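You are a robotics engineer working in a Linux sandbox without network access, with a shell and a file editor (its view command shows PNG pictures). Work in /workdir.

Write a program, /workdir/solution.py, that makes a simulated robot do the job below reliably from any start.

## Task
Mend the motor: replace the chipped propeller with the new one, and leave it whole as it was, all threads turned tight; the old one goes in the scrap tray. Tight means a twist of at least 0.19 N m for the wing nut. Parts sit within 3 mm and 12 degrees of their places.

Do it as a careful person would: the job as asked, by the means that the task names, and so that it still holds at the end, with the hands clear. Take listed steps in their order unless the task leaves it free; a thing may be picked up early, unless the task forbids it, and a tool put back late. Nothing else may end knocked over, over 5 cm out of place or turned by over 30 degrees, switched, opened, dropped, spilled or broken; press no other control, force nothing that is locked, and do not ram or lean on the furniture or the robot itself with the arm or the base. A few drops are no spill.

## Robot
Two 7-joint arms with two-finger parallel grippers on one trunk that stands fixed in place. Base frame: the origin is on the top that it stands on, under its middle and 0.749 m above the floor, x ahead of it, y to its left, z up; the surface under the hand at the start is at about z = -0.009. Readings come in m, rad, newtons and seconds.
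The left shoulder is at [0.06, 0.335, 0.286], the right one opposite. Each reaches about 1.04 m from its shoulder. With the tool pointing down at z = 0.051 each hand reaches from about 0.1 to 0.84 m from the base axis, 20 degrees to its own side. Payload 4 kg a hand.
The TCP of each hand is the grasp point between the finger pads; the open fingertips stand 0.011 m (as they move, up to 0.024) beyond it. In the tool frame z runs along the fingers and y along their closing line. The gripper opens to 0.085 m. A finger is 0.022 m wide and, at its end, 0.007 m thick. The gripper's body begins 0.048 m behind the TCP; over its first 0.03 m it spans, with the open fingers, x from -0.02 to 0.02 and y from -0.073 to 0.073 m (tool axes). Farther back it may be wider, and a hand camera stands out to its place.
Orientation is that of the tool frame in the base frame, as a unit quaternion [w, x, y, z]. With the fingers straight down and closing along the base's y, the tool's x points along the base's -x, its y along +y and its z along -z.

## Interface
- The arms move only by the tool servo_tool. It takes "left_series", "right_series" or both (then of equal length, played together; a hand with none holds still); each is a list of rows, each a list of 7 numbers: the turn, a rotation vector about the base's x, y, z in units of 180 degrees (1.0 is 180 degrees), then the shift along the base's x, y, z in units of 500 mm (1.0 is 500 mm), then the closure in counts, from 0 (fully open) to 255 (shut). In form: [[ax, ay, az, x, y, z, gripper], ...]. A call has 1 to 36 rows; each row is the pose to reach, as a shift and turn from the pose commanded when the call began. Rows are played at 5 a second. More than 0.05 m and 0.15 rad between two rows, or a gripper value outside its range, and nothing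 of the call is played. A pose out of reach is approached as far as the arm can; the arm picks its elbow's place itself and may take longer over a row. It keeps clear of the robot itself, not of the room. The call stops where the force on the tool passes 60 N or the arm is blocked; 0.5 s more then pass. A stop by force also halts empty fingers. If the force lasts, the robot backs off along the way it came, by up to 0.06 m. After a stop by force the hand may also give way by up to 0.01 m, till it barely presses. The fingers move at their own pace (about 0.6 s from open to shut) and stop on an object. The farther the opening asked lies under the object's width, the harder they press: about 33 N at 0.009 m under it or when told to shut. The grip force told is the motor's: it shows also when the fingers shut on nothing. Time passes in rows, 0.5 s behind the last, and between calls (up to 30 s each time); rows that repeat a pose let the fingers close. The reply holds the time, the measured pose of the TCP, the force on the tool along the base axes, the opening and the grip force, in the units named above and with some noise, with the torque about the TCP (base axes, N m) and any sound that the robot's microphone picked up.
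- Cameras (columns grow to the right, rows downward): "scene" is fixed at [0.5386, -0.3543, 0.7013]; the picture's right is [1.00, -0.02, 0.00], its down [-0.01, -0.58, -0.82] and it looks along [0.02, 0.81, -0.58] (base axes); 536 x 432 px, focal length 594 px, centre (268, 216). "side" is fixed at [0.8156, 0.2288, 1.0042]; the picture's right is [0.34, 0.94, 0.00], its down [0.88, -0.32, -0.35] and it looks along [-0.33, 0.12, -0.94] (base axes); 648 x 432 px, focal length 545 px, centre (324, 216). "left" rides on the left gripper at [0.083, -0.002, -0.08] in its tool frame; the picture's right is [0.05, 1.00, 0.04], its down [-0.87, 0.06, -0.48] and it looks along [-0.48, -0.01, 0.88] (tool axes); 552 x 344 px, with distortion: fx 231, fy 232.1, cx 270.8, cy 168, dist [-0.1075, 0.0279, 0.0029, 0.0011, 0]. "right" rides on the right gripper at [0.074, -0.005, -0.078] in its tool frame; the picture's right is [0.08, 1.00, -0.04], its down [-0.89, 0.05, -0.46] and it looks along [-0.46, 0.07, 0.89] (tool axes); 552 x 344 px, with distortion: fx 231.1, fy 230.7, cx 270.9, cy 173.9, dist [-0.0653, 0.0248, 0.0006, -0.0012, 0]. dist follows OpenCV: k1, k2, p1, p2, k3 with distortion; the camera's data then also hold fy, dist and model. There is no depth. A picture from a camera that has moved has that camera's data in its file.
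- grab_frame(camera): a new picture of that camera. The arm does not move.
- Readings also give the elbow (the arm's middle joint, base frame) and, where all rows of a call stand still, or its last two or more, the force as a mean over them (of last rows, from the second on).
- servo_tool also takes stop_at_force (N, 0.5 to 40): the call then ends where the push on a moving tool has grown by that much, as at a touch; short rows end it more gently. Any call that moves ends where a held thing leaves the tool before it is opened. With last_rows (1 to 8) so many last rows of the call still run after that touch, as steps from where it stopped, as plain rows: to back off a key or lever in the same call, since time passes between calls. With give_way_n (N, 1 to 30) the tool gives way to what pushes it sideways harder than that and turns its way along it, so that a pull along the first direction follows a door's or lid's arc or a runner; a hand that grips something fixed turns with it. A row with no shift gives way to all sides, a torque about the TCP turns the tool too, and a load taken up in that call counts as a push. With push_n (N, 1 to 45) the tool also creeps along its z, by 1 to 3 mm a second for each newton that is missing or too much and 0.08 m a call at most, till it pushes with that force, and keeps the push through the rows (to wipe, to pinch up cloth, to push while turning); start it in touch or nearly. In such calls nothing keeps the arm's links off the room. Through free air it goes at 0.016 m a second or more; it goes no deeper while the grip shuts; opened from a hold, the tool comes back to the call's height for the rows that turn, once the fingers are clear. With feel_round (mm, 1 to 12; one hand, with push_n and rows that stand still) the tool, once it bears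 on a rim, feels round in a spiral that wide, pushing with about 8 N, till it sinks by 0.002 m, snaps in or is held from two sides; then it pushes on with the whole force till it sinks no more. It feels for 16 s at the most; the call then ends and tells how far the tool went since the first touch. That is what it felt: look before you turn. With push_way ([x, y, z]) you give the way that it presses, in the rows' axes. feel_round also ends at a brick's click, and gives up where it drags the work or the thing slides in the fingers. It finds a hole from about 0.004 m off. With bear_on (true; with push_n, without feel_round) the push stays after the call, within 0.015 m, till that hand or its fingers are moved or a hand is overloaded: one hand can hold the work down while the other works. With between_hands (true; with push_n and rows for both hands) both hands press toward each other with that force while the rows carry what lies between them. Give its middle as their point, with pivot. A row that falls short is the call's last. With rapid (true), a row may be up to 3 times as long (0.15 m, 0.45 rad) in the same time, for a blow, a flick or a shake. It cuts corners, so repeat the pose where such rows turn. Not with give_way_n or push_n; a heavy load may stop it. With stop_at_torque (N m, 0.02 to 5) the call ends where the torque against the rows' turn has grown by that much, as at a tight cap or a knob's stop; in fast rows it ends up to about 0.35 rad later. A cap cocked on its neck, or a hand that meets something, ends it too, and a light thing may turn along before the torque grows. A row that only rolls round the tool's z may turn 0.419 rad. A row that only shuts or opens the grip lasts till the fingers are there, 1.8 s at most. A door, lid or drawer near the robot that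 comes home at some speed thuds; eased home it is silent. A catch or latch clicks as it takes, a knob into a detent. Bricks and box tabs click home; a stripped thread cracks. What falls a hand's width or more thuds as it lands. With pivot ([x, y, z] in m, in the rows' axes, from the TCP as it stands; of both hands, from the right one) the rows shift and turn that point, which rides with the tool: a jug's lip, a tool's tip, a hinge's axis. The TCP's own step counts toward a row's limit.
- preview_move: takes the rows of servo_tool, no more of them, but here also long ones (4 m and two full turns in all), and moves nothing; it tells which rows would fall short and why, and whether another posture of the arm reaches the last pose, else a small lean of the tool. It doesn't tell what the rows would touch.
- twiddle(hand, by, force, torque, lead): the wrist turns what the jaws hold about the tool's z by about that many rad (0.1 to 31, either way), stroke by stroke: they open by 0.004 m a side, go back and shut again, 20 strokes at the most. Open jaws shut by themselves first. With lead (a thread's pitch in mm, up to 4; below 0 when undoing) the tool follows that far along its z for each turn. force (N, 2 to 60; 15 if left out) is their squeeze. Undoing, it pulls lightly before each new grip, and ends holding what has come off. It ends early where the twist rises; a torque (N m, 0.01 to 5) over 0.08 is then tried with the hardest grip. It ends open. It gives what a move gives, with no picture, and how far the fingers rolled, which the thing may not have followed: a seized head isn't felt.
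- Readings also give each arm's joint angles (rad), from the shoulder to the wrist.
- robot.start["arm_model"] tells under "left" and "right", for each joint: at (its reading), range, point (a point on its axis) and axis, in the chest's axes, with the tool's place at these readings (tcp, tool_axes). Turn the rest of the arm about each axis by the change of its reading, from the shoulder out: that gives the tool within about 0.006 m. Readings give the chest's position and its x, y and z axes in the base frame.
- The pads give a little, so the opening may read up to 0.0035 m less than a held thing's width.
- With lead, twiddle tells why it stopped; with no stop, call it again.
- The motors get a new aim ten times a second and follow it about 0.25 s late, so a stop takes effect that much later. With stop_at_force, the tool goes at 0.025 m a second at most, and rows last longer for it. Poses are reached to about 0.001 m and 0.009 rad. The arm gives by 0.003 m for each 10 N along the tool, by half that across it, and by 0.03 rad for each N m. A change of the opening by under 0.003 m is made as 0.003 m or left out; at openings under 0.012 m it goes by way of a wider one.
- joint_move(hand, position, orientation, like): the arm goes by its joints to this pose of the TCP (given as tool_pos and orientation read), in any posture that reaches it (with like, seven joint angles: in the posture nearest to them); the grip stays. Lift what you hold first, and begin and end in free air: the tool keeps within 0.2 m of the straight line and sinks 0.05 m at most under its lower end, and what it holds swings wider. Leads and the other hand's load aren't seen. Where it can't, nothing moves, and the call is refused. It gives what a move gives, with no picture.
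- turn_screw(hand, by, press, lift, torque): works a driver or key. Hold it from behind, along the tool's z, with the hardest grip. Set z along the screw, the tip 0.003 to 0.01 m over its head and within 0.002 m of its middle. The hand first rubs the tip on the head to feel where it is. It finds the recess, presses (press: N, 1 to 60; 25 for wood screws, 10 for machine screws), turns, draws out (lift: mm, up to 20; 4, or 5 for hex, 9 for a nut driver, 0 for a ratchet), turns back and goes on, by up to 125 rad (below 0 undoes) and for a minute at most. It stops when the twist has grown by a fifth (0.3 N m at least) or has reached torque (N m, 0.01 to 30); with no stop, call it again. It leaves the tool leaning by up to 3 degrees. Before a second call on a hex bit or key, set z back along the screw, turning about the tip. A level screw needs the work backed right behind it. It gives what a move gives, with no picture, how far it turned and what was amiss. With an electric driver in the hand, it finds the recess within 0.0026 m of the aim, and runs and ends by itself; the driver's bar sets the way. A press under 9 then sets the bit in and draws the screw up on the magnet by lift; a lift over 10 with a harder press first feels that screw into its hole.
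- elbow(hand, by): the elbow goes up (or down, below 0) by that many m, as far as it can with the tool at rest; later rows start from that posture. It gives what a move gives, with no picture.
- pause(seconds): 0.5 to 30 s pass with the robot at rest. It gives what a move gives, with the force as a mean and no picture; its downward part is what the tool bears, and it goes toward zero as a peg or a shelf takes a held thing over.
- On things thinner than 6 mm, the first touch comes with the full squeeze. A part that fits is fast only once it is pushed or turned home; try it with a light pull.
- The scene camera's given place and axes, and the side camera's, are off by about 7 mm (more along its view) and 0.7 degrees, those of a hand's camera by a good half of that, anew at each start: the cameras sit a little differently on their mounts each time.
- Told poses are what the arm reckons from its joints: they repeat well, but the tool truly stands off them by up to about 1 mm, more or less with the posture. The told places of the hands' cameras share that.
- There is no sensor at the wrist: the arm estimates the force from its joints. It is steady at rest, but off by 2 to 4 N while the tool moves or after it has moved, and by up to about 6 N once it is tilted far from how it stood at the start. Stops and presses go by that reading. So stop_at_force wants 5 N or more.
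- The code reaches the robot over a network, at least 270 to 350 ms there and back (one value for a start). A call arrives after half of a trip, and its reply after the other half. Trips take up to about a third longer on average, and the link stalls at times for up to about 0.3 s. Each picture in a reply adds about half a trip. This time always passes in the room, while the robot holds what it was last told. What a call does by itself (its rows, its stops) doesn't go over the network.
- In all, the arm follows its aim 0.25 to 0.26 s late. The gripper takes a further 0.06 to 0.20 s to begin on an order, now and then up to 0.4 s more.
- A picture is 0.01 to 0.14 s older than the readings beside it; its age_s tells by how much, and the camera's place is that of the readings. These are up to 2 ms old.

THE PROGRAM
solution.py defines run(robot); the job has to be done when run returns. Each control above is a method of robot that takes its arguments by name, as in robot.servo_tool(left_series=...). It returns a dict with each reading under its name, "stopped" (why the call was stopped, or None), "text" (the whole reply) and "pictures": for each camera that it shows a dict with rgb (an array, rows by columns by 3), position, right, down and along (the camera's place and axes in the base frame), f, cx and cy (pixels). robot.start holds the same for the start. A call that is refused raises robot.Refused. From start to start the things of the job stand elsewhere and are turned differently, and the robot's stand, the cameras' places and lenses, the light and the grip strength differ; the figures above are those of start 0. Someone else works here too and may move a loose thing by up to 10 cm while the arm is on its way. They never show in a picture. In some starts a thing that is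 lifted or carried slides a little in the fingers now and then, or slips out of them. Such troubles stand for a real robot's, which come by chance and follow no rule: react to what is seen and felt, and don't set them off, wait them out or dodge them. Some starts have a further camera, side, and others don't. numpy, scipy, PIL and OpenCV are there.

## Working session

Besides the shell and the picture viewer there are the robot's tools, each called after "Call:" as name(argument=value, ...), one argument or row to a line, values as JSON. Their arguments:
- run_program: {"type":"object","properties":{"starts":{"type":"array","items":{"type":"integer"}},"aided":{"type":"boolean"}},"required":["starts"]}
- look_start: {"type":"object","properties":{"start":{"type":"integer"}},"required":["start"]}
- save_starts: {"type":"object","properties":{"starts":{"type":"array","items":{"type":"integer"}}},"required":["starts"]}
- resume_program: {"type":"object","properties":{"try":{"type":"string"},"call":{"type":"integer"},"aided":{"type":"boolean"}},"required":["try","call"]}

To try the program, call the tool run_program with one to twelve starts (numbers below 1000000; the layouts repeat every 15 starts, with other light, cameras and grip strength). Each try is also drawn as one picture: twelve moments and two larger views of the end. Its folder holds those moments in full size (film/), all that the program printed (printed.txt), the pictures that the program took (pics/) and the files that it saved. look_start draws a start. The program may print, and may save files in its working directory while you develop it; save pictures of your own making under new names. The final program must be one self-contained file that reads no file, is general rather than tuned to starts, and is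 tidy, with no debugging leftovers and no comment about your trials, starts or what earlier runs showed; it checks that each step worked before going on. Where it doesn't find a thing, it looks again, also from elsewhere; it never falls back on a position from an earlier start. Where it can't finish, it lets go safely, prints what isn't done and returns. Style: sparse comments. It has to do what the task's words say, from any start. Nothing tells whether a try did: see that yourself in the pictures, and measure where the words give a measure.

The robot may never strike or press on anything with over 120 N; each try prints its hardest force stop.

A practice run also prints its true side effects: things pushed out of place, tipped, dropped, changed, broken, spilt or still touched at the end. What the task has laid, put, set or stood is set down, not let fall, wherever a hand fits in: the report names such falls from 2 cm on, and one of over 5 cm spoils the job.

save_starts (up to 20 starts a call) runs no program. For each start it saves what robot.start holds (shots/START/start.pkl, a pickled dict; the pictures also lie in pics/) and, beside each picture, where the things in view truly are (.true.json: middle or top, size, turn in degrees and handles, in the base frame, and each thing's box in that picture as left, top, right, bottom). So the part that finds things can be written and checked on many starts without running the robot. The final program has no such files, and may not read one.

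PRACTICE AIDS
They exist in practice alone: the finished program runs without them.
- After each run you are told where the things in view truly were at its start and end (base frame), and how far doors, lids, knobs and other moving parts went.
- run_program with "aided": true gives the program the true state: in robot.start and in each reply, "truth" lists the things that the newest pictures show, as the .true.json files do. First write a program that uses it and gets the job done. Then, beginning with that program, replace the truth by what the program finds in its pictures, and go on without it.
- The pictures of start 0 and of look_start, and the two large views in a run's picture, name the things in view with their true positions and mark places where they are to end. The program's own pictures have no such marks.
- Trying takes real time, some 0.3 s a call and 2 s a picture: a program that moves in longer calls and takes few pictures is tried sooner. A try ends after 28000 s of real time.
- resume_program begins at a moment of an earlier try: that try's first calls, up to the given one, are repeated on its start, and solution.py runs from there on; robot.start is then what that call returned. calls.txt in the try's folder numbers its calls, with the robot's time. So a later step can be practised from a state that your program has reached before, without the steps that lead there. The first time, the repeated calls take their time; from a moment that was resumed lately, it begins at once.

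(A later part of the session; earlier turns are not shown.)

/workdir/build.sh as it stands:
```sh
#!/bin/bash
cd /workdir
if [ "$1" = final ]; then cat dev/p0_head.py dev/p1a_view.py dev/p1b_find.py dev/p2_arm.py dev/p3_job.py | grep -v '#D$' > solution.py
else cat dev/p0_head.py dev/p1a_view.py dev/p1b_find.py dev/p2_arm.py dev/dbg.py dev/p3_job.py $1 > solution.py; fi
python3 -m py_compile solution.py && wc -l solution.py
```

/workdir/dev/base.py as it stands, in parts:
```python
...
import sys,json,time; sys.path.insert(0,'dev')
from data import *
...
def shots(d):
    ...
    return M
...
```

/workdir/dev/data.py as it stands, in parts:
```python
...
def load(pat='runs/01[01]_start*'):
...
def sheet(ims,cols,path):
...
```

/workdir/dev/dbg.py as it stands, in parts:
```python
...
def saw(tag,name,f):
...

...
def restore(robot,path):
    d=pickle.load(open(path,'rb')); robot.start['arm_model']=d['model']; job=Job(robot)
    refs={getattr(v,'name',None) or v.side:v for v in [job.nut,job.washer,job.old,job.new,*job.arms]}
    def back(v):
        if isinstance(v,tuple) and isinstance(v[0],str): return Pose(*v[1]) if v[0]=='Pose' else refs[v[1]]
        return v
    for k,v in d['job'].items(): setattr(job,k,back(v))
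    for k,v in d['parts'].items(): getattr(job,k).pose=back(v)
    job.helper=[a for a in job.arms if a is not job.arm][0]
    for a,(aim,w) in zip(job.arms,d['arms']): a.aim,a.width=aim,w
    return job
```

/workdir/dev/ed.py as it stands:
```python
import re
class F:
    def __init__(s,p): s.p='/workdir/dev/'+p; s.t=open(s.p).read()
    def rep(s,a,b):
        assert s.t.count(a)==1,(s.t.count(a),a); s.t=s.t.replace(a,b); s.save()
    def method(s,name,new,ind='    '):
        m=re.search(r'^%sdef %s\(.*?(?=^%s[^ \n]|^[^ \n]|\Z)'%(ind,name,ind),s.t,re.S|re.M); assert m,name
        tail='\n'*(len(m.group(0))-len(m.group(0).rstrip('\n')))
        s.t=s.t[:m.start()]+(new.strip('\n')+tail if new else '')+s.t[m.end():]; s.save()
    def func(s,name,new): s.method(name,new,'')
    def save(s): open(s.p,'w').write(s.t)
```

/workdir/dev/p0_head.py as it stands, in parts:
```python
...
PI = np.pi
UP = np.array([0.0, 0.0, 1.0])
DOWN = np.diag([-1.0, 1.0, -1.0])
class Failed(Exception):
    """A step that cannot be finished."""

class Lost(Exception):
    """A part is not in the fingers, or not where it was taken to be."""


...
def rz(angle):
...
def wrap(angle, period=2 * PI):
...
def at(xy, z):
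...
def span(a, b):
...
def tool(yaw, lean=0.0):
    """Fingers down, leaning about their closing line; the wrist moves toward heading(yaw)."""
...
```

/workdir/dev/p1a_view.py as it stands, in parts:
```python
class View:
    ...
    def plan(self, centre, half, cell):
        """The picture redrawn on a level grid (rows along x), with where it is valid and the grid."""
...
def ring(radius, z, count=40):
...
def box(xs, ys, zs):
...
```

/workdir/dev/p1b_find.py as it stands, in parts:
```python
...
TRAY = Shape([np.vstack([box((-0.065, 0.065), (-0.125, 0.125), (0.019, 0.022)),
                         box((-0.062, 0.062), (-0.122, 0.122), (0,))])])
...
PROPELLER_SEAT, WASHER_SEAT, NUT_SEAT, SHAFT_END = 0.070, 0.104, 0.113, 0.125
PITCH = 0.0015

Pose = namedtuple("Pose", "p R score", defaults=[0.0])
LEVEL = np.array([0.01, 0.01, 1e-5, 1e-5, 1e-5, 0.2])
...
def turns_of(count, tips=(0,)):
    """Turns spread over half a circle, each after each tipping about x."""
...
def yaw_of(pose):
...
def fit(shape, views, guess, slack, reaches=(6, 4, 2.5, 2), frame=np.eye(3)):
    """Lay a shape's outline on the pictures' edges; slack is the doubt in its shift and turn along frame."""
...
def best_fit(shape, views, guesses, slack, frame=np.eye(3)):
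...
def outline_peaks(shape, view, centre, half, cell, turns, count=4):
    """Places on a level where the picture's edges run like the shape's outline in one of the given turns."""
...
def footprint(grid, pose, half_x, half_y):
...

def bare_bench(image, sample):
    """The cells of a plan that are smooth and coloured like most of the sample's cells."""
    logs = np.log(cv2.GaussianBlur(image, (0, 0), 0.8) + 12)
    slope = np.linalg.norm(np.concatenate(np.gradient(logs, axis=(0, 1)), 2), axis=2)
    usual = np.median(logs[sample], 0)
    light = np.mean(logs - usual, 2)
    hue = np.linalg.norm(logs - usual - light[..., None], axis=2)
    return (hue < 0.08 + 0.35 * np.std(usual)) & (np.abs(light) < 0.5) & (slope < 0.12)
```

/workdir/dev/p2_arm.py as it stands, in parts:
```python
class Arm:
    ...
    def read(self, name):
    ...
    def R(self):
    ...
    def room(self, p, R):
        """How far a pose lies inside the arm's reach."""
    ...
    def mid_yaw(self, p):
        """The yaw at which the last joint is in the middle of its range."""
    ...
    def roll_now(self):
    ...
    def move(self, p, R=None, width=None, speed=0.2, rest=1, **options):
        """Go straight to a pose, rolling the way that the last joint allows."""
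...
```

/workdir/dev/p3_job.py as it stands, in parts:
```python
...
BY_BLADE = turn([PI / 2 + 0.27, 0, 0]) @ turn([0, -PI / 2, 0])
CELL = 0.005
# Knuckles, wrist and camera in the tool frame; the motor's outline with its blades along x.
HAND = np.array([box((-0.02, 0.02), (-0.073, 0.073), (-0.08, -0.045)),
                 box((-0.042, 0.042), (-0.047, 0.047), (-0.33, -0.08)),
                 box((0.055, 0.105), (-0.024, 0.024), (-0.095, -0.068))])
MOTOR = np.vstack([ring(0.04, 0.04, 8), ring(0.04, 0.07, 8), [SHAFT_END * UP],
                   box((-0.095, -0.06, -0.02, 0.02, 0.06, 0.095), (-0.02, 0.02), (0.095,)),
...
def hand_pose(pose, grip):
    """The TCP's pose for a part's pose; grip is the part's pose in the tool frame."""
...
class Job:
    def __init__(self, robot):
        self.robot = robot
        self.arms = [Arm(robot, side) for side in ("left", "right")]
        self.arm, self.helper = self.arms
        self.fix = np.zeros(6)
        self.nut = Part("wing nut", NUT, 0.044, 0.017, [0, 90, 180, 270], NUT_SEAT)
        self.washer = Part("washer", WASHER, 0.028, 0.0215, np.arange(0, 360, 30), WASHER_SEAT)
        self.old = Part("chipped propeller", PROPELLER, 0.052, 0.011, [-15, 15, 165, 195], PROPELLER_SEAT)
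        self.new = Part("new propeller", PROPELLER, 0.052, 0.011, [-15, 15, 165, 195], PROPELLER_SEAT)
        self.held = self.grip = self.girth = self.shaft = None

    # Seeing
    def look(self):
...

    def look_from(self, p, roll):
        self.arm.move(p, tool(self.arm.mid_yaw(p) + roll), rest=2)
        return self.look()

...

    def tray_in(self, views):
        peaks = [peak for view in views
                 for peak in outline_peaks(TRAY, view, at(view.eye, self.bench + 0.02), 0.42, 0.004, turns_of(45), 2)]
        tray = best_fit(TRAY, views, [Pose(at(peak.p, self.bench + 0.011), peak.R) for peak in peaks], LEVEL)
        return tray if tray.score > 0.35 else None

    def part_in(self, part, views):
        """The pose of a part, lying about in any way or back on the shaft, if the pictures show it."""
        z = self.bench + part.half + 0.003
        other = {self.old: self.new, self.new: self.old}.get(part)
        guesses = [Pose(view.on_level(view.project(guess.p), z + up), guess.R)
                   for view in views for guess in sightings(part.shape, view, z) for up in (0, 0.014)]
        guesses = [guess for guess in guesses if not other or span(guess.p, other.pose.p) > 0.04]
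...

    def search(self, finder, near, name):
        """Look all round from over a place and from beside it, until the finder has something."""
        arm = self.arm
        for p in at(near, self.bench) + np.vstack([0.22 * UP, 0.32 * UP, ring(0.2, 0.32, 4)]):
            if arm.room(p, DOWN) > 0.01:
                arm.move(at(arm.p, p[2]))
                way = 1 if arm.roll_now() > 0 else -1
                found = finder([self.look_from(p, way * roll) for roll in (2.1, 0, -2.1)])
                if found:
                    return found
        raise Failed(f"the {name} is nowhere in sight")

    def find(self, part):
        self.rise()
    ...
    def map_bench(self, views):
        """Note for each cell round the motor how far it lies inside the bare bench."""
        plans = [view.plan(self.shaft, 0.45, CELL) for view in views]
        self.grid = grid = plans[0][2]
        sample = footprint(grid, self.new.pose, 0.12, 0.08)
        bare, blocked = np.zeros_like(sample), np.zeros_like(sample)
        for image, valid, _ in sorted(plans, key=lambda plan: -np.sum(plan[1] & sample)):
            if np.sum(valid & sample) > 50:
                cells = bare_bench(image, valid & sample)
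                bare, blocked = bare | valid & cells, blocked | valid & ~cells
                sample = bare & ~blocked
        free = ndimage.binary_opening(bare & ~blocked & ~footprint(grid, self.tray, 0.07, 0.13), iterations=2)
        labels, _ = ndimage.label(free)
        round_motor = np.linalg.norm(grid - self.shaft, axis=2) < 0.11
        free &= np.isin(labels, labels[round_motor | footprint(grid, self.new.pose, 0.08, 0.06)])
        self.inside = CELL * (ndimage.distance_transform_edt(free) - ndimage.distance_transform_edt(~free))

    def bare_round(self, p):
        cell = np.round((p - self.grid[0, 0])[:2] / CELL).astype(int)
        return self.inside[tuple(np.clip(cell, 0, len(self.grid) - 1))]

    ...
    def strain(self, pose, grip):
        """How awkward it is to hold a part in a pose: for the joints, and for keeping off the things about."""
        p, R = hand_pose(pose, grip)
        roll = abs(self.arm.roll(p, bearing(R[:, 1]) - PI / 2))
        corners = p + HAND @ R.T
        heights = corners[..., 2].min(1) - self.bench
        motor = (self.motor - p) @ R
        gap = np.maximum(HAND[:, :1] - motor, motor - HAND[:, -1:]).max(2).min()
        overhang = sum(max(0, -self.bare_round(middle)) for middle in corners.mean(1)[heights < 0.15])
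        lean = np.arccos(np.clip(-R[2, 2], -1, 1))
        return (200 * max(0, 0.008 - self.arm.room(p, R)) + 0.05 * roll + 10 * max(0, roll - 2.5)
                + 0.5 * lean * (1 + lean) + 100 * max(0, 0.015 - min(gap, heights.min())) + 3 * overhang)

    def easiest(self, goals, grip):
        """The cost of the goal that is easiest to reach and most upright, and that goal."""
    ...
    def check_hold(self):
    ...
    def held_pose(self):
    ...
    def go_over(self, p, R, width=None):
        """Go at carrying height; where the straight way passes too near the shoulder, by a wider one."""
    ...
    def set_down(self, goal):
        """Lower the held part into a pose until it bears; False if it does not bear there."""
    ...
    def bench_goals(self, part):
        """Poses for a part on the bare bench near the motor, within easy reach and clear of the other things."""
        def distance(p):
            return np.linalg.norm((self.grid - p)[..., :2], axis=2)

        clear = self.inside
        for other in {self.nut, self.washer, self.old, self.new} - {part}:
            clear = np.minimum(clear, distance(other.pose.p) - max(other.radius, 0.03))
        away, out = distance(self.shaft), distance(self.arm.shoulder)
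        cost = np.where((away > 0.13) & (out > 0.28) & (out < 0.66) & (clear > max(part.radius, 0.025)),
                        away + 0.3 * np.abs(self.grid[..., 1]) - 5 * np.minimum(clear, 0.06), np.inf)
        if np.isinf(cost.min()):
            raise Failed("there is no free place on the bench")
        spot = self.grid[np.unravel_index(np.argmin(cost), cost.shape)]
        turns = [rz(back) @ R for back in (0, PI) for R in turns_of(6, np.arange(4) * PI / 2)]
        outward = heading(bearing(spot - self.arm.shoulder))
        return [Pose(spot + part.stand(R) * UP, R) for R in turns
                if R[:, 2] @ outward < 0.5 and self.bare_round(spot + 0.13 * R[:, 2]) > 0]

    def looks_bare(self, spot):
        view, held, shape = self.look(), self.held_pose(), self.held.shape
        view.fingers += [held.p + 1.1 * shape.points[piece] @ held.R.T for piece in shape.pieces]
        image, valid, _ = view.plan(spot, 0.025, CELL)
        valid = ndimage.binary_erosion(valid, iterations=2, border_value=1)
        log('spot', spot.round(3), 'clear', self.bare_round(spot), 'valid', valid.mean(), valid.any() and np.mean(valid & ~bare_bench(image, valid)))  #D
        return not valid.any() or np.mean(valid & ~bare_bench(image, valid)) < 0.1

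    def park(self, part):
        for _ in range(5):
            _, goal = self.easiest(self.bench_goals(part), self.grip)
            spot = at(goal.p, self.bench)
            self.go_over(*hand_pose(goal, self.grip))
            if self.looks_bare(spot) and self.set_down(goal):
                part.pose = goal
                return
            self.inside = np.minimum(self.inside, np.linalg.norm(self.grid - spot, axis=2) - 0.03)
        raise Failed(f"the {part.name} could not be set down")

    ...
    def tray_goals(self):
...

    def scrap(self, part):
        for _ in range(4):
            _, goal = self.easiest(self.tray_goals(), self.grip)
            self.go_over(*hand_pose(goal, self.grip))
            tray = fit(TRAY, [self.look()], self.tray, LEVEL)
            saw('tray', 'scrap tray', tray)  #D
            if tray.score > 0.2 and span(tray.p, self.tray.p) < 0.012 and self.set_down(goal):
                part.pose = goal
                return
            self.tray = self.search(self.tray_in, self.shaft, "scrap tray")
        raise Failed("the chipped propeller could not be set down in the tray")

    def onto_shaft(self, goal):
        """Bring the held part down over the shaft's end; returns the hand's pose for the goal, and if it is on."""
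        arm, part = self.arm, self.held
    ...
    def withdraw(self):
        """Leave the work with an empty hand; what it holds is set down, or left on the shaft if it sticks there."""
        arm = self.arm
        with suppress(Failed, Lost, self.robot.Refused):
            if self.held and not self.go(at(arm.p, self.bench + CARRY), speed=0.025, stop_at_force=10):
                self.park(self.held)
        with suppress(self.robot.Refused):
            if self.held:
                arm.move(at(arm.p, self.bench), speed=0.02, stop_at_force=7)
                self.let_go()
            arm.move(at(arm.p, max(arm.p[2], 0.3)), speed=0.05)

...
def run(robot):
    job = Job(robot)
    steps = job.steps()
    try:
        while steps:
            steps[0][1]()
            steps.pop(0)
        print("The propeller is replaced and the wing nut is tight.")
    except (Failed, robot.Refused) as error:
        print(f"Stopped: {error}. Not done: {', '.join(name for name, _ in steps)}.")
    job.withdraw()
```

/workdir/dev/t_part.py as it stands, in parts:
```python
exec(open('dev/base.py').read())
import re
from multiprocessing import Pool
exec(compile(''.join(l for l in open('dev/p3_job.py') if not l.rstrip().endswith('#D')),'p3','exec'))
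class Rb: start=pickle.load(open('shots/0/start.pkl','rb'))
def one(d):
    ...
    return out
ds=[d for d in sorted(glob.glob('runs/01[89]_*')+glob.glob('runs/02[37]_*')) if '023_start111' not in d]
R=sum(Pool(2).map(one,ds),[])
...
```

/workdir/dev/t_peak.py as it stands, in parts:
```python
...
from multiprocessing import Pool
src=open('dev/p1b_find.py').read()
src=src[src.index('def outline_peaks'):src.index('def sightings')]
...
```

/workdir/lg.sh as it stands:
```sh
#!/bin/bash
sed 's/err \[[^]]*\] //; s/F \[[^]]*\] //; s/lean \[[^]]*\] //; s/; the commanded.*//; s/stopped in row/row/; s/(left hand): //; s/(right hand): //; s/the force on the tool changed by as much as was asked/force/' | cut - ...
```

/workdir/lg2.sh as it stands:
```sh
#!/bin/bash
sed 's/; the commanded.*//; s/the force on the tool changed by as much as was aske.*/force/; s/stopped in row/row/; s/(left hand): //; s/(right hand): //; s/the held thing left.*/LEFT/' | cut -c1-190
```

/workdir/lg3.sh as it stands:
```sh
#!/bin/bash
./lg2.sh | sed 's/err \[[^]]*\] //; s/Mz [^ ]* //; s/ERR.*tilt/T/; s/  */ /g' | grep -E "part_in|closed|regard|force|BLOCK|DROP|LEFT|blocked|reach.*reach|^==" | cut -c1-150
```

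```bash
cd /workdir && cat runs/030_start115/log.txt | ./lg.sh | head -120
```

```text
part_in chipped propeller #2 [0.5484 0.4812 0.0076] yaw 132.9 tilt 180.0 score 0.65 
part_in chipped propeller #2 [0.     0.     0.0076] yaw 0.0 tilt 0.0 score 0.00 
STATE scrap_chipped propeller t=440.1 [ 0.312  0.757  1.15   1.464 -0.695  1.367 -1.531]
== take chipped propeller
   go t=450.9 p [0.5946 0.4522 0.1723] yaw 147.9 roll -0.79 Mz 0.12 open 0.0764  
again chipped propeller #3 [0.5487 0.4809 0.0076] yaw 132.8 tilt 180.0 score 0.67 
   reach t=454.0 p [0.5739 0.4649 0.066 ] yaw 147.9 roll -0.82 Mz 0.22 open 0.0764  
again chipped propeller #4 [0.5487 0.4812 0.0076] yaw 132.7 tilt 180.0 score 0.59 
   reach t=458.3 p [0.5536 0.4782 0.0195] yaw 147.5 roll -0.86 Mz 0.26 open 0.0764  
again chipped propeller #5 [0.5486 0.481  0.0076] yaw 132.6 tilt 180.0 score 0.56 
   closed t=468.8 p [0.5558 0.4782 0.0244] yaw 147.2 roll -0.86 Mz -0.09 open 0.0559  
   BLOCKED at 15.8
   go t=472.7 p [0.5751 0.4653 0.0694] yaw 147.8 roll -0.82 Mz -0.21 open 0.0759  
again chipped propeller #6 [0.5457 0.4817 0.0076] yaw 137.5 tilt 180.0 score 0.52 
   go t=475.6 p [0.5749 0.4659 0.1686] yaw 147.8 roll -0.82 Mz -0.08 open 0.0759  
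   go t=477.5 p [0.5982 0.4538 0.1678] yaw 152.6 roll -0.70 Mz -0.02 open 0.064  
again chipped propeller #7 [0.5458 0.4815 0.0076] yaw 137.9 tilt 180.0 score 0.66 
   reach t=480.6 p [0.576  0.465  0.0745] yaw 152.5 roll -0.73 Mz 0.02 open 0.064  
again chipped propeller #8 [0.5453 0.4819 0.0076] yaw 137.8 tilt 180.0 score 0.61 
   reach t=484.7 p [0.5536 0.4772 0.0261] yaw 152.5 roll -0.76 Mz 0.01 open 0.064  
again chipped propeller #9 [0.5458 0.4814 0.0076] yaw 137.8 tilt 180.0 score 0.54 
   closed t=491.6 p [0.5588 0.4762 0.0348] yaw 152.9 roll -0.76 Mz -0.09 open 0.0516  
   go t=493.5 p [0.581  0.4644 0.0844] yaw 152.9 roll -0.73 Mz -0.28 open 0.0516  
== put chipped propeller
   go t=495.5 p [0.5809 0.4651 0.1732] yaw 152.8 roll -0.73 Mz -0.06 open 0.0516  
   go t=497.7 p [0.6138 0.5418 0.172 ] yaw 148.1 roll -0.92 Mz -0.07 open 0.0516  
tray scrap tray #10 [0.6088 0.5473 0.0016] yaw 49.6 tilt 0.0 score 0.15 ERR [10.8 -8.7  0.6] yaw -4.4 tilt 0
   go t=542.8 p [0.2383 0.5963 0.1728] yaw -22.5 roll 1.77 Mz 0.08 open 0.0516  
tray scrap tray #17 [0.2552 0.5874 0.0016] yaw 52.4 tilt 0.0 score 0.06 ERR [-342.8   31.4    0.6] yaw -1.6 tilt 0
   go t=580.9 p [0.3637 0.7584 0.1731] yaw -129.6 roll -0.08 Mz 0.2 open 0.0516  
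tray scrap tray #24 [0.3587 0.7525 0.0016] yaw 126.0 tilt 0.0 score 0.14 ERR [-239.3  196.5    0.6] yaw 72.0 tilt 0
   go t=639.4 p [0.6321 0.5082 0.2167] yaw -153.1 roll 0.17 Mz 0.16 open 0.0  ['left hand out of reach, approached as far as the arm can: row 17 (row 17: joint 6 at its end (1 is at the shoulder); sho
   DROPPED t=639.4 p [0.6321 0.5082 0.2167] yaw -153.1 roll 0.17 Mz 0.16 open 0.0  ['left hand out of reach, approached as far as the arm can: row 17 (row 17: joint 6 at its end (1 is at the shoulder)
STATE drop641 t=641.1 [-0.335  1.138 -0.058  0.278  0.     2.03  -0.168]
part_in chipped propeller #36 [0.5836 0.5363 0.016 ] yaw 46.8 tilt 165.7 score 0.67 ERR [0.6 0.3 0. ] yaw -0.2 tilt 166
part_in chipped propeller #36 [0.     0.     0.0076] yaw 0.0 tilt 0.0 score 0.00 ERR [-583.  -536.    -8.4] yaw -47.0 tilt 166
== take chipped propeller
   go t=669.5 p [0.6055 0.5149 0.173 ] yaw -148.1 roll 0.23 Mz 0.0 open 0.0764  
again chipped propeller #37 [0.5839 0.5365 0.017 ] yaw 47.0 tilt 165.4 score 0.68 ERR [0.9 0.5 1. ] yaw -0.0 tilt 166
   reach t=672.5 p [0.5969 0.5253 0.0808] yaw -148.3 roll 0.21 Mz 0.12 open 0.0764  
again chipped propeller #38 [0.5836 0.5363 0.017 ] yaw 47.0 tilt 165.5 score 0.62 ERR [0.6 0.3 1. ] yaw -0.0 tilt 166
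   reach t=676.3 p [0.586  0.5351 0.0276] yaw -148.3 roll 0.19 Mz 0.08 open 0.0764  
again chipped propeller #39 [0.5838 0.5364 0.0169] yaw 46.9 tilt 165.5 score 0.53 ERR [0.8 0.4 0.9] yaw -0.1 tilt 166
   closed t=682.9 p [0.5855 0.5341 0.027 ] yaw -148.3 roll 0.19 Mz 0.09 open 0.0513  
   go t=684.8 p [0.5956 0.5245 0.0805] yaw -148.3 roll 0.21 Mz -0.19 open 0.0513  
== put chipped propeller
   go t=686.9 p [0.5954 0.5246 0.1727] yaw -148.3 roll 0.21 Mz -0.05 open 0.0513  
   go t=690.9 p [0.5989 0.5586 0.1717] yaw 127.8 roll -1.31 Mz 0.07 open 0.0513  
tray scrap tray #40 [0.5998 0.5585 0.0015] yaw 52.9 tilt 0.0 score 0.21 ERR [1.8 1.5 0.5] yaw -1.1 tilt 0
   go t=694.1 p [0.5989 0.5586 0.056 ] yaw 127.8 roll -1.31 Mz 0.17 open 0.0513  
regard chipped propeller #41 [0.5995 0.5586 0.0453] yaw -36.7 tilt 179.6 score 0.51 ERR [0.5 0.6 0.3] yaw 0.3 tilt 180
   shift [ 0.5 -0.4 -0.3] turn [-0.  -0.  -0.5] 
   go t=696.4 p [0.5985 0.5583 0.051 ] yaw 127.4 roll -1.32 Mz 0.09 open 0.0513  
   go t=700.3 p [0.599  0.5587 0.0227] yaw 127.4 roll -1.32 Mz 0.12 open 0.0513 row 15 force
   go t=704.3 p [0.5987 0.5591 0.173 ] yaw 127.4 roll -1.32 Mz -0.28 open 0.068  
again chipped propeller #42 [0.599  0.5589 0.0076] yaw -37.4 tilt 180.0 score 0.67 ERR [ 0.   0.9 -3.4] yaw 0.6 tilt 180
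```

```bash
cd /workdir/dev && cp p3_job.py p3_job.bak3 && cat > _e.py <<'EOF'
from ed import F
h=F('p0_head.py')
h.rep('''class Lost(Exception):
    """A part is not in the fingers, or not where it was taken to be."""
''','''class Lost(Failed):
    """A part is not in the fingers, or not where it was taken to be."""

    def __str__(self):
        return "a part has got away"
''')
b=F('p1b_find.py')
b.rep('''def bare_bench(''','''def depth_in(mask):
    """How far each cell of a plan lies inside a mask; below zero outside it."""
    return CELL * (ndimage.distance_transform_edt(mask) - ndimage.distance_transform_edt(~mask))


def bare_bench(''')
b.rep('PITCH = 0.0015\n','PITCH = 0.0015\nCELL = 0.005\n')
f=F('p3_job.py')
f.rep('CELL = 0.005\n','')
f.rep('''# Knuckles, wrist and camera in the tool frame; the motor's outline with its blades along x.
''','''# Knuckles, wrist and camera in the tool frame, and the room that they sweep on the way in.
''')
f.rep('''MOTOR = np.vstack(''','''SWEPT = box((-0.045, 0.105), (-0.05, 0.05), (-0.06, -0.13, -0.2, -0.27, -0.35))
# The motor's outline, with its blades along x.
MOTOR = np.vstack(''')
f.rep('''        self.held = self.grip = self.girth = self.shaft = None
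''','''        self.held = self.grip = self.girth = self.tray = None
        self.grid, self.clutter = np.zeros((1, 1, 3)), np.zeros((1, 1))
''')
f.method('look_from','''    def look_past(self):
        """A picture in which whatever the hand holds is masked."""
        view = self.look()
        if self.held:
            held, shape = self.held_pose(), self.held.shape
            view.fingers += [held.p + 1.1 * shape.points[piece] @ held.R.T for piece in shape.pieces]
        return view

    def look_from(self, p, roll):
        self.arm.move(p, tool(self.arm.mid_yaw(p) + roll), rest=2)
        self.check_hold()
        return self.look_past()
''')
f.method('tray_in','''    def tray_in(self, views):
        """The scrap tray, if the pictures show it; once known, it is sought only near where it was."""
        z, known = self.bench + 0.02, self.tray
        turns = [known.R @ rz(angle) for angle in np.linspace(-0.7, 0.7, 21)] if known else turns_of(45)
        peaks = [peak for view in views for peak in outline_peaks(TRAY, view, at(view.eye, z), 0.42, 0.004, turns, 2)]
        guesses = [Pose(at(peak.p, z - 0.009), peak.R) for peak in peaks]
        if known:
            guesses = [known] + [guess for guess in guesses if span(guess.p, known.p) < 0.12]
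        tray = best_fit(TRAY, views, guesses, LEVEL)
        saw('tray_in', 'scrap tray', tray)  #D
        return tray if tray.score > (0.2 if known else 0.35) else None
''')
f.method('search','''    def search(self, finder, near, name):
        """Look all round from over a place and from beside it, until the finder has something."""
        arm = self.arm
        for p in at(near, self.bench) + np.vstack([0.22 * UP, 0.33 * UP, ring(0.2, 0.33, 4)]):
            if arm.room(p, DOWN) > 0.01 and not self.overhang(p + ring(0.06, 0, 8)):
                arm.move(at(arm.p, max(arm.p[2], p[2])))
                way = 1 if arm.roll_now() > 0 else -1
                found = finder([self.look_from(p, way * roll) for roll in (2.1, 0, -2.1)])
                if found:
                    arm.move(at(found.p, p[2]))
                    return found
        raise Failed(f"the {name} is nowhere in sight")
''')
f.rep('''        """Note for each cell round the motor how far it lies inside the bare bench."""''','''        """Note for each cell round the motor how far it lies inside the bare bench, and among unknown things."""''')
f.rep('''        round_motor = np.linalg.norm(grid - self.shaft, axis=2) < 0.11
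        free &= np.isin(labels, labels[round_motor | footprint(grid, self.new.pose, 0.08, 0.06)])
        self.inside = CELL * (ndimage.distance_transform_edt(free) - ndimage.distance_transform_edt(~free))
''','''        away = np.linalg.norm(grid - self.shaft, axis=2)
        free &= np.isin(labels, labels[(away < 0.11) | footprint(grid, self.new.pose, 0.08, 0.06)])
        known = (away < 0.15) | footprint(grid, self.tray, 0.1, 0.16) | footprint(grid, self.new.pose, 0.13, 0.06)
        self.free, self.clutter = depth_in(free), depth_in(~(free | known))
''')
f.method('bare_round','''    def cells(self, points):
        cells = np.round((points - self.grid[0, 0])[..., :2] / CELL).astype(int)
        return tuple(np.clip(cells, 0, len(self.grid) - 1).T)

    def overhang(self, points):
        """How far some points reach in among the unknown things, which may be tall."""
        heights = points[:, 2] - self.bench
        depths = self.clutter[self.cells(points)] + 0.015 - 0.35 * heights
        return np.max(depths[heights < 0.28], initial=0)
''')
f.rep('''        corners = p + HAND @ R.T
        heights = corners[..., 2].min(1) - self.bench
''','''        height = p[2] + np.min(HAND @ R[2]) - self.bench
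''')
f.rep('''        overhang = sum(max(0, -self.bare_round(middle)) for middle in corners.mean(1)[heights < 0.15])
''','''        overhang = min(self.overhang(p + SWEPT @ R.T), 0.04)
''')
f.rep('''100 * max(0, 0.015 - min(gap, heights.min())) + 3 * overhang)''','''100 * max(0, 0.015 - min(gap, height)) + 60 * overhang)''')
f.rep('clear = self.inside\n','clear = self.free\n')
f.rep('self.bare_round(spot + 0.13 * R[:, 2]) > 0]','self.free[self.cells(spot + 0.13 * R[:, 2])] > 0]')
f.rep('''        view, held, shape = self.look(), self.held_pose(), self.held.shape
        view.fingers += [held.p + 1.1 * shape.points[piece] @ held.R.T for piece in shape.pieces]
        image, valid, _ = view.plan(spot, 0.025, CELL)
''','''        image, valid, _ = self.look_past().plan(spot, 0.025, CELL)
''')
f.rep("self.bare_round(spot), 'valid'","self.free[self.cells(spot)], 'valid'")
f.rep('self.inside = np.minimum(self.inside,','self.free = np.minimum(self.free,')
f.method('scrap','''    def scrap(self, part):
        for _ in range(4):
            _, goal = self.easiest(self.tray_goals(), self.grip)
            self.go_over(*hand_pose(goal, self.grip))
            was = self.tray
            self.tray = self.tray_in([self.look_past()]) or self.search(self.tray_in, was.p, "scrap tray")
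            turned = abs(wrap(yaw_of(self.tray) - yaw_of(was), PI))
            if span(self.tray.p, was.p) + 0.1 * turned < 0.012:
                self.go_over(*hand_pose(goal, self.grip))
                if self.set_down(goal):
                    part.pose = goal
                    return
        raise Failed("the chipped propeller could not be set down in the tray")
''')
f.rep('except (Failed, robot.Refused) as error:','except Exception as error:')
f.rep('with suppress(Failed, Lost, self.robot.Refused):','with suppress(Failed, self.robot.Refused):')
EOF
python3 _e.py; grep -n "inside\|bare_round" p3_job.py; cd ..; grep -h "^tray scrap" runs/02[37]_*/log.txt | cut -c1-140
```

```text
205:        """Note for each cell round the motor how far it lies inside the bare bench, and among unknown things."""
tray scrap tray #26 [0.6034 0.547  0.0013] yaw 43.3 tilt 0.0 score 0.64 ERR [-0.6  0.   0.3] yaw 0.3 tilt 0
tray scrap tray #26 [ 0.2796 -0.5645  0.0097] yaw 86.8 tilt 0.0 score 0.40 ERR [4.6 0.5 0.7] yaw -0.2 tilt 0
tray scrap tray #22 [0.5486 0.5838 0.0059] yaw 38.1 tilt 0.0 score 0.49 ERR [ 0.6 -0.2  0.9] yaw 0.1 tilt 0
tray scrap tray #26 [0.6404 0.4961 0.0014] yaw 52.6 tilt 0.0 score 0.49 ERR [ 0.4 -0.9 -0.6] yaw 0.6 tilt 0
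tray scrap tray #38 [0.6649 0.5487 0.0041] yaw 52.4 tilt 0.0 score 0.53 ERR [ 0.9 -0.3  0.1] yaw 0.4 tilt 0
tray scrap tray #26 [0.6502 0.5603 0.0012] yaw 52.9 tilt 0.0 score 0.35 ERR [ 1.2  1.3 -0.8] yaw -1.1 tilt 0
tray scrap tray #24 [0.5998 0.4299 0.0029] yaw 26.4 tilt 0.0 score 0.56 ERR [-1.2 -0.1 -0.1] yaw 0.4 tilt 0
tray scrap tray #22 [0.5744 0.5991 0.0028] yaw 30.3 tilt 0.0 score 0.50 ERR [-0.6 -0.9  0.8] yaw -0.7 tilt 0
tray scrap tray #26 [0.6206 0.5123 0.0051] yaw 32.9 tilt 0.0 score 0.62 ERR [-0.4  0.3  0.1] yaw -0.1 tilt 0
tray scrap tray #25 [0.6668 0.4963 0.0041] yaw 49.6 tilt 0.0 score 0.55 ERR [-0.2  0.3  0.1] yaw -0.4 tilt 0
tray scrap tray #26 [0.5957 0.5941 0.0062] yaw 59.7 tilt 0.0 score 0.42 ERR [0.7 1.1 0.2] yaw -0.3 tilt 0
tray scrap tray #25 [ 0.2132 -0.8095  0.0107] yaw 83.5 tilt 0.0 score 0.46 ERR [-0.8  0.5  0.7] yaw -0.5 tilt 0
tray scrap tray #26 [0.5839 0.5563 0.0067] yaw 59.8 tilt 0.0 score 0.39 ERR [-1.1  2.3  0.7] yaw -0.2 tilt 0
tray scrap tray #23 [0.607  0.5568 0.0032] yaw 52.9 tilt 0.0 score 0.52 ERR [ 0.  -1.2  0.2] yaw -0.1 tilt 0
tray scrap tray #24 [0.5529 0.4928 0.0067] yaw 31.2 tilt 0.0 score 0.38 ERR [-1.1  2.8  0.7] yaw 0.2 tilt 0
tray scrap tray #22 [ 0.2143 -0.8098  0.0107] yaw 83.7 tilt 0.0 score 0.50 ERR [0.3 0.2 0.7] yaw -0.3 tilt 0
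tray scrap tray #26 [ 0.2795 -0.565   0.0097] yaw 87.0 tilt 0.0 score 0.47 ERR [4.5 0.  0.7] yaw -0.0 tilt 0
tray scrap tray #32 [ 0.2746 -0.5655  0.0098] yaw 86.9 tilt 0.0 score 0.52 ERR [-0.4 -0.5  0.8] yaw -0.1 tilt 0
tray scrap tray #26 [ 0.2804 -0.565   0.0098] yaw 87.0 tilt 0.0 score 0.47 ERR [5.4 0.  0.8] yaw 0.0 tilt 0
tray scrap tray #26 [0.6637 0.5491 0.0046] yaw 52.3 tilt 0.0 score 0.47 ERR [-0.3  0.1  0.6] yaw 0.3 tilt 0
```

```bash
cd /workdir/dev && cat > _e.py <<'EOF'
from ed import F
f=F('p3_job.py')
f.method('scrap','''    def scrap(self, part):
        for _ in range(4):
            _, goal = self.easiest(self.tray_goals(), self.grip)
            self.go_over(*hand_pose(goal, self.grip))
            tray = fit(TRAY, [self.look_past()], self.tray, LEVEL)
            saw('tray', 'scrap tray', tray)  #D
            if tray.score > 0.22 and span(tray.p, self.tray.p) < 0.01 and self.set_down(goal):
                part.pose = goal
                return
            self.tray = self.search(self.tray_in, self.tray.p, "scrap tray")
        raise Failed("the chipped propeller could not be set down in the tray")
''')
d=F('dbg.py')
d.rep("    job.helper=[a","""    if hasattr(job,'inside'):
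        job.free=job.inside; g=job.grid
        job.clutter=depth_in(~((job.inside>0)|(np.linalg.norm(g-job.shaft,axis=2)<0.15)|footprint(g,job.tray,0.1,0.16)|footprint(g,job.new.pose,0.13,0.06)))
    job.helper=[a""")
EOF
python3 _e.py; cd ..; ./build.sh dev/x6.py; cat > dev/t_map.py <<'EOF'
exec(open('dev/base.py').read())
exec(compile(''.join(l for l in open('dev/p3_job.py') if not l.rstrip().endswith('#D')),'p3','exec'))
class Rb: start=pickle.load(open('shots/0/start.pkl','rb'))
ims=[]
for d in [d for d in sorted(glob.glob('runs/02[37]_*')) if '023_start111' not in d]:
    M=shots(d); st=pickle.load(open(d+'/state_park_wing_nut.pkl','rb'))
    job=Job(Rb); job.bench=M[-1]['bench']; job.shaft=M[-1]['shaft']
    job.tray=Pose(*st['job']['tray'][1]); job.new.pose=Pose(*st['parts']['new'][1])
    for m in M[:3]: m['fix']=M[-1]['fix']
    V=[view(m) for m in M[:3]]; job.map_bench(V)
    im=np.zeros(job.grid.shape,np.float32)
    for v in V:
        a,ok,_=v.plan(job.shaft,0.45,CELL); im[ok]=a[ok]
    im[job.clutter>0]*=np.array([1,0.45,0.45],np.float32)
    im=cv2.resize(im,None,fx=1.5,fy=1.5)
    T={}
    for m in M[:3]: T.update(m['T'])
    if 'leaflet' in T:
        t=T['leaflet']; P=t['centre']+box((-.21,.21),(-.0965,.0965),(0,))[[0,1,3,2]]@rz(np.radians(t['yaw'])).T
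        cv2.polylines(im,[np.round((P-job.grid[0,0])[:,1::-1]/CELL*1.5).astype(np.int32)],True,(0,0,255))
    cv2.putText(im,d[14:],(3,14),0,0.5,(0,255,0)); ims.append(im)
sheet(ims,5,'v/map.png')
EOF
python3 dev/t_map.py
```

```text
1430 solution.py
```

View /workdir/v/map.png

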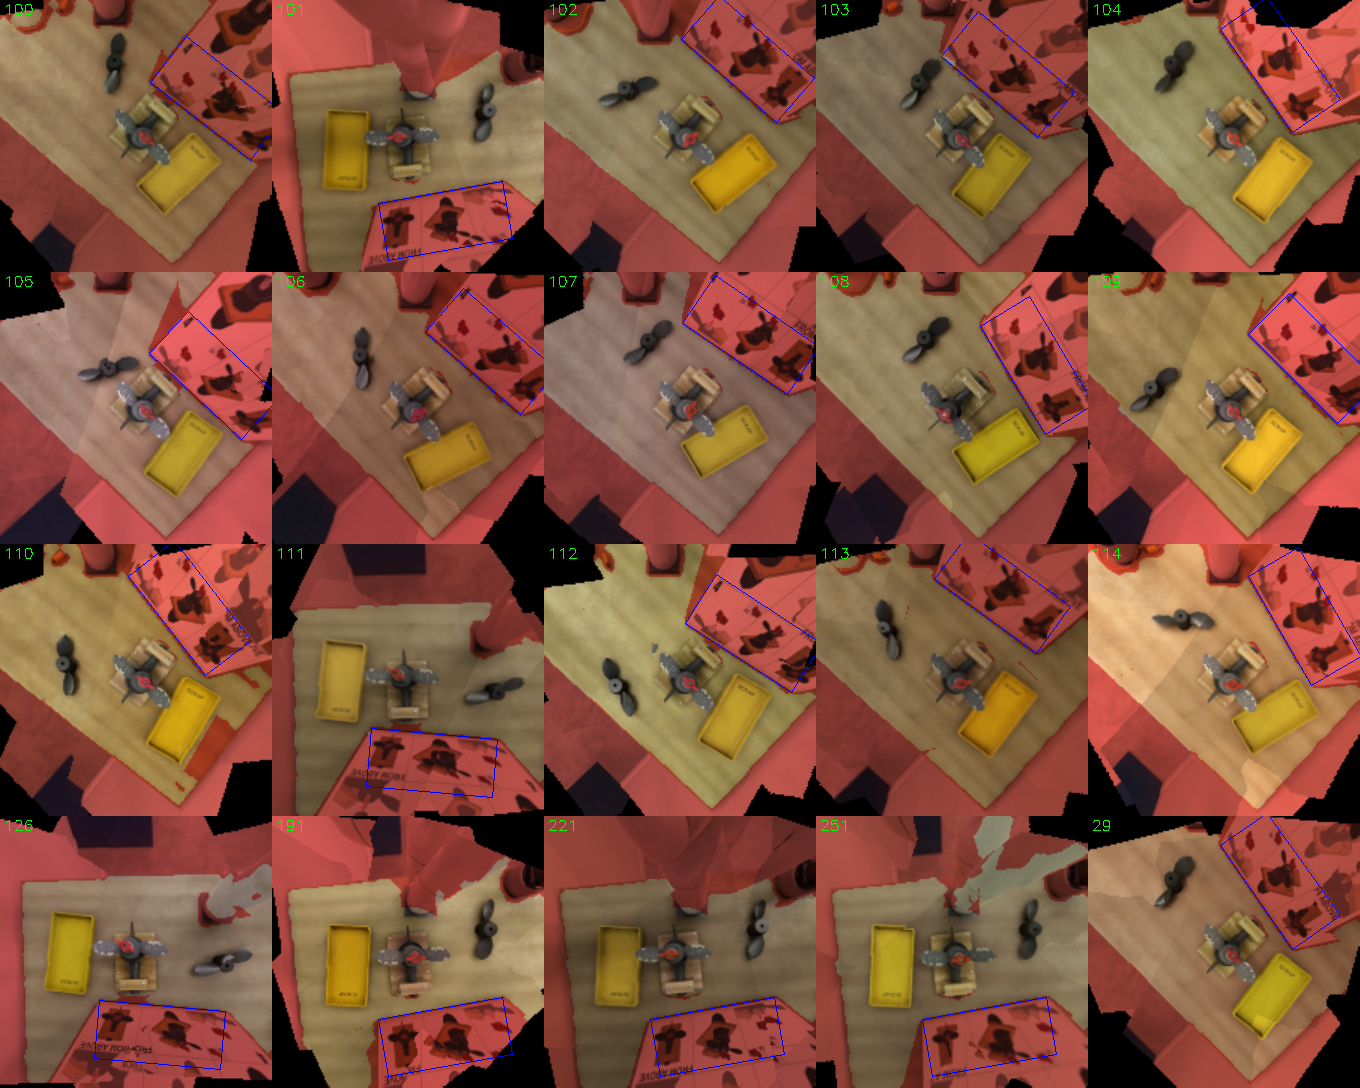

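Call:
resume_program(
  try="029_start115",
  call=196,
  aided=true,
)

```text
start 115: the program ran to its end; ended at 555 s after 64 calls; force stops 0; side effects: none; picture: runs/034_start115/film.png
truly, at the start (base frame, m): new propeller middle [0.252, 0.343, 0.007], turned -7.0 degrees; zinc anode washer middle [0.484, 0.414, 0.099], turned 49.0 degrees; wing nut middle [0.484, 0.414, 0.114], turned 49.0 degrees; chipped propeller middle [0.484, 0.414, 0.077], turned 49.0 degrees; scrap tray top [0.604, 0.547, -0.006], turned 43.0 degrees; leaflet middle [0.36, 0.69, 0.123], turned 52.0 degrees; scrap tray middle [0.604, 0.547, 0.001], turned 43.0 degrees
truly, at the end (base frame, m): 
OK chipped propeller
```

Call:
resume_program(
  try="029_start116",
  call=102,
  aided=true,
)

```text
start 116: the program ran to its end; ended at 495 s after 113 calls; force stops 0; side effects: none; picture: runs/035_start116/film.png
truly, at the start (base frame, m): new propeller middle [0.158, -0.123, 0.015], turned 176.0 degrees; zinc anode washer middle [0.23, -0.372, 0.107], turned -84.0 degrees; wing nut middle [0.23, -0.372, 0.122], turned -84.0 degrees; chipped propeller middle [0.23, -0.372, 0.085], turned -84.0 degrees; scrap tray top [0.275, -0.565, 0.002], turned -93.0 degrees; leaflet middle [0.516, -0.246, 0.131], turned -80.0 degrees; yellow plug middle [0.367, 0.099, 0.006], turned -104.0 degrees; scrap tray middle [0.275, -0.565, 0.009], turned -93.0 degrees
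truly, at the end (base frame, m): new propeller middle [0.158, -0.123, 0.015], turned 176.0 degrees; zinc anode washer middle [0.23, -0.372, 0.107], turned -84.0 degrees; wing nut middle [0.324, -0.232, 0.009], turned 0.0 degrees; chipped propeller middle [0.23, -0.372, 0.085], turned -84.0 degrees; scrap tray top [0.275, -0.565, 0.002], turned -93.0 degrees; leaflet middle [0.516, -0.246, 0.131], turned -80.0 degrees; yellow plug middle [0.367, 0.099, 0.006], turned -104.0 degrees; scrap tray middle [0.275, -0.565, 0.009], turned -93.0 degrees
The wing nut is not where it should be; looking for it.
OK wing nut
```

```bash
cd /workdir && grep -E "^tray" runs/034_start115/log.txt; cat runs/035_start116/log.txt | ./lg3.sh
```

```text
tray scrap tray #13 [0.6059 0.551  0.0016] yaw 50.1 tilt 0.0 score 0.17 ERR [ 11.9 -11.    0.6] yaw -6.9 tilt 0
tray_in scrap tray #16 [0.5955 0.5637 0.0015] yaw 55.4 tilt 0.0 score 0.51 ERR [1.5 1.7 0.5] yaw -1.6 tilt 0
tray scrap tray #17 [0.591  0.5643 0.0015] yaw 56.6 tilt 0.0 score 0.56 ERR [-3.   2.3  0.5] yaw -0.4 tilt 0
part_in wing nut #2 [ 0.2943 -0.2792 0.0092] yaw 127.0 tilt 0.0 score 0.65 T 0
part_in wing nut #2 [ 0.2948 -0.2796 0.0092] yaw 127.4 tilt 180.0 score 0.58 T 0
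== take wing nut
 reach t=291.8 p [ 0.2949 -0.2777 0.0324] yaw -142.7 roll 0.43 lean [-0. -3.] F [ 0.6 -0.8 0.5] open 0.0684 row 12 force
 BLOCKED at 16.8
 reach t=305.5 p [ 0.2937 -0.2773 0.0315] yaw -142.6 roll 0.44 lean [ 0.4 -3. ] F [ 0.6 -0.4 -0.9] open 0.0562 row 12 force
 BLOCKED at 12.6
 closed t=335.1 p [ 0.2834 -0.2642 0.0225] yaw 127.7 roll -1.20 lean [ 0.1 54.3] F [-2.3 0.9 -2.1] open 0.022 
regard wing nut #13 [ 0.3247 -0.2336 0.0418] yaw 119.4 tilt 0.1 score 0.68 T 0
 go t=351.6 p [ 0.3165 -0.2177 0.0227] yaw 120.6 roll -1.45 lean [ 0. 54.3] F [-1.4 0.6 -0.4] open 0.022 row 16 force
 closed t=375.1 p [ 0.3239 -0.2343 0.0261] yaw -150.1 roll 0.18 lean [0.1 6. ] F [ 0. 0.8 -0.2] open 0.0441 
regard wing nut #18 [ 0.3234 -0.2327 0.0404] yaw 29.6 tilt 0.2 score 0.75 T 0
 go t=392.5 p [ 0.3239 -0.2311 0.0297] yaw 119.6 roll -1.40 lean [0. 6.1] F [-0.8 -0.1 -0.3] open 0.0441 row 15 force
 closed t=412.2 p [ 0.3245 -0.2325 0.0265] yaw 119.2 roll -1.41 lean [ 0.3 -0.1] F [ 0.2 -0.6 -1.7] open 0.0441 
== put wing nut
 go t=421.5 p [ 0.3243 -0.2324 0.1811] yaw -89.8 roll 1.22 lean [0. 0.3] F [-0.6 -1.3 -2.1] open 0.0198 row 22 LEFT
 DROPPED t=421.5 p [ 0.3243 -0.2324 0.1811] yaw -89.8 roll 1.22 lean [0. 0.3] F [-0.6 -1.3 -2.1] open 0.0198 row 22 LEFT
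part_in wing nut #24 [ 0.3247 -0.2309 0.0092] yaw -0.5 tilt 0.0 score 0.66 T 0
part_in wing nut #24 [ 0.3253 -0.2315 0.0092] yaw 0.8 tilt 180.0 score 0.59 T 0
== take wing nut
 closed t=471.9 p [ 0.3247 -0.2307 0.0266] yaw -90.1 roll 1.21 lean [-0. 0.2] F [1.1 0.1 0. ] open 0.0441 
== put wing nut
regard wing nut #29 [ 0.3247 -0.2328 0.0436] yaw 0.3 tilt 0.2 score 0.79 T 0
 go t=487.1 p [ 0.3248 -0.2319 0.0265] yaw -90.1 roll 1.21 lean [-0. 0.2] F [0.2 0.1 0.5] open 0.0441 row 15 force
```

```bash
cd /workdir && ./build.sh
```

```text
1412 solution.py
```

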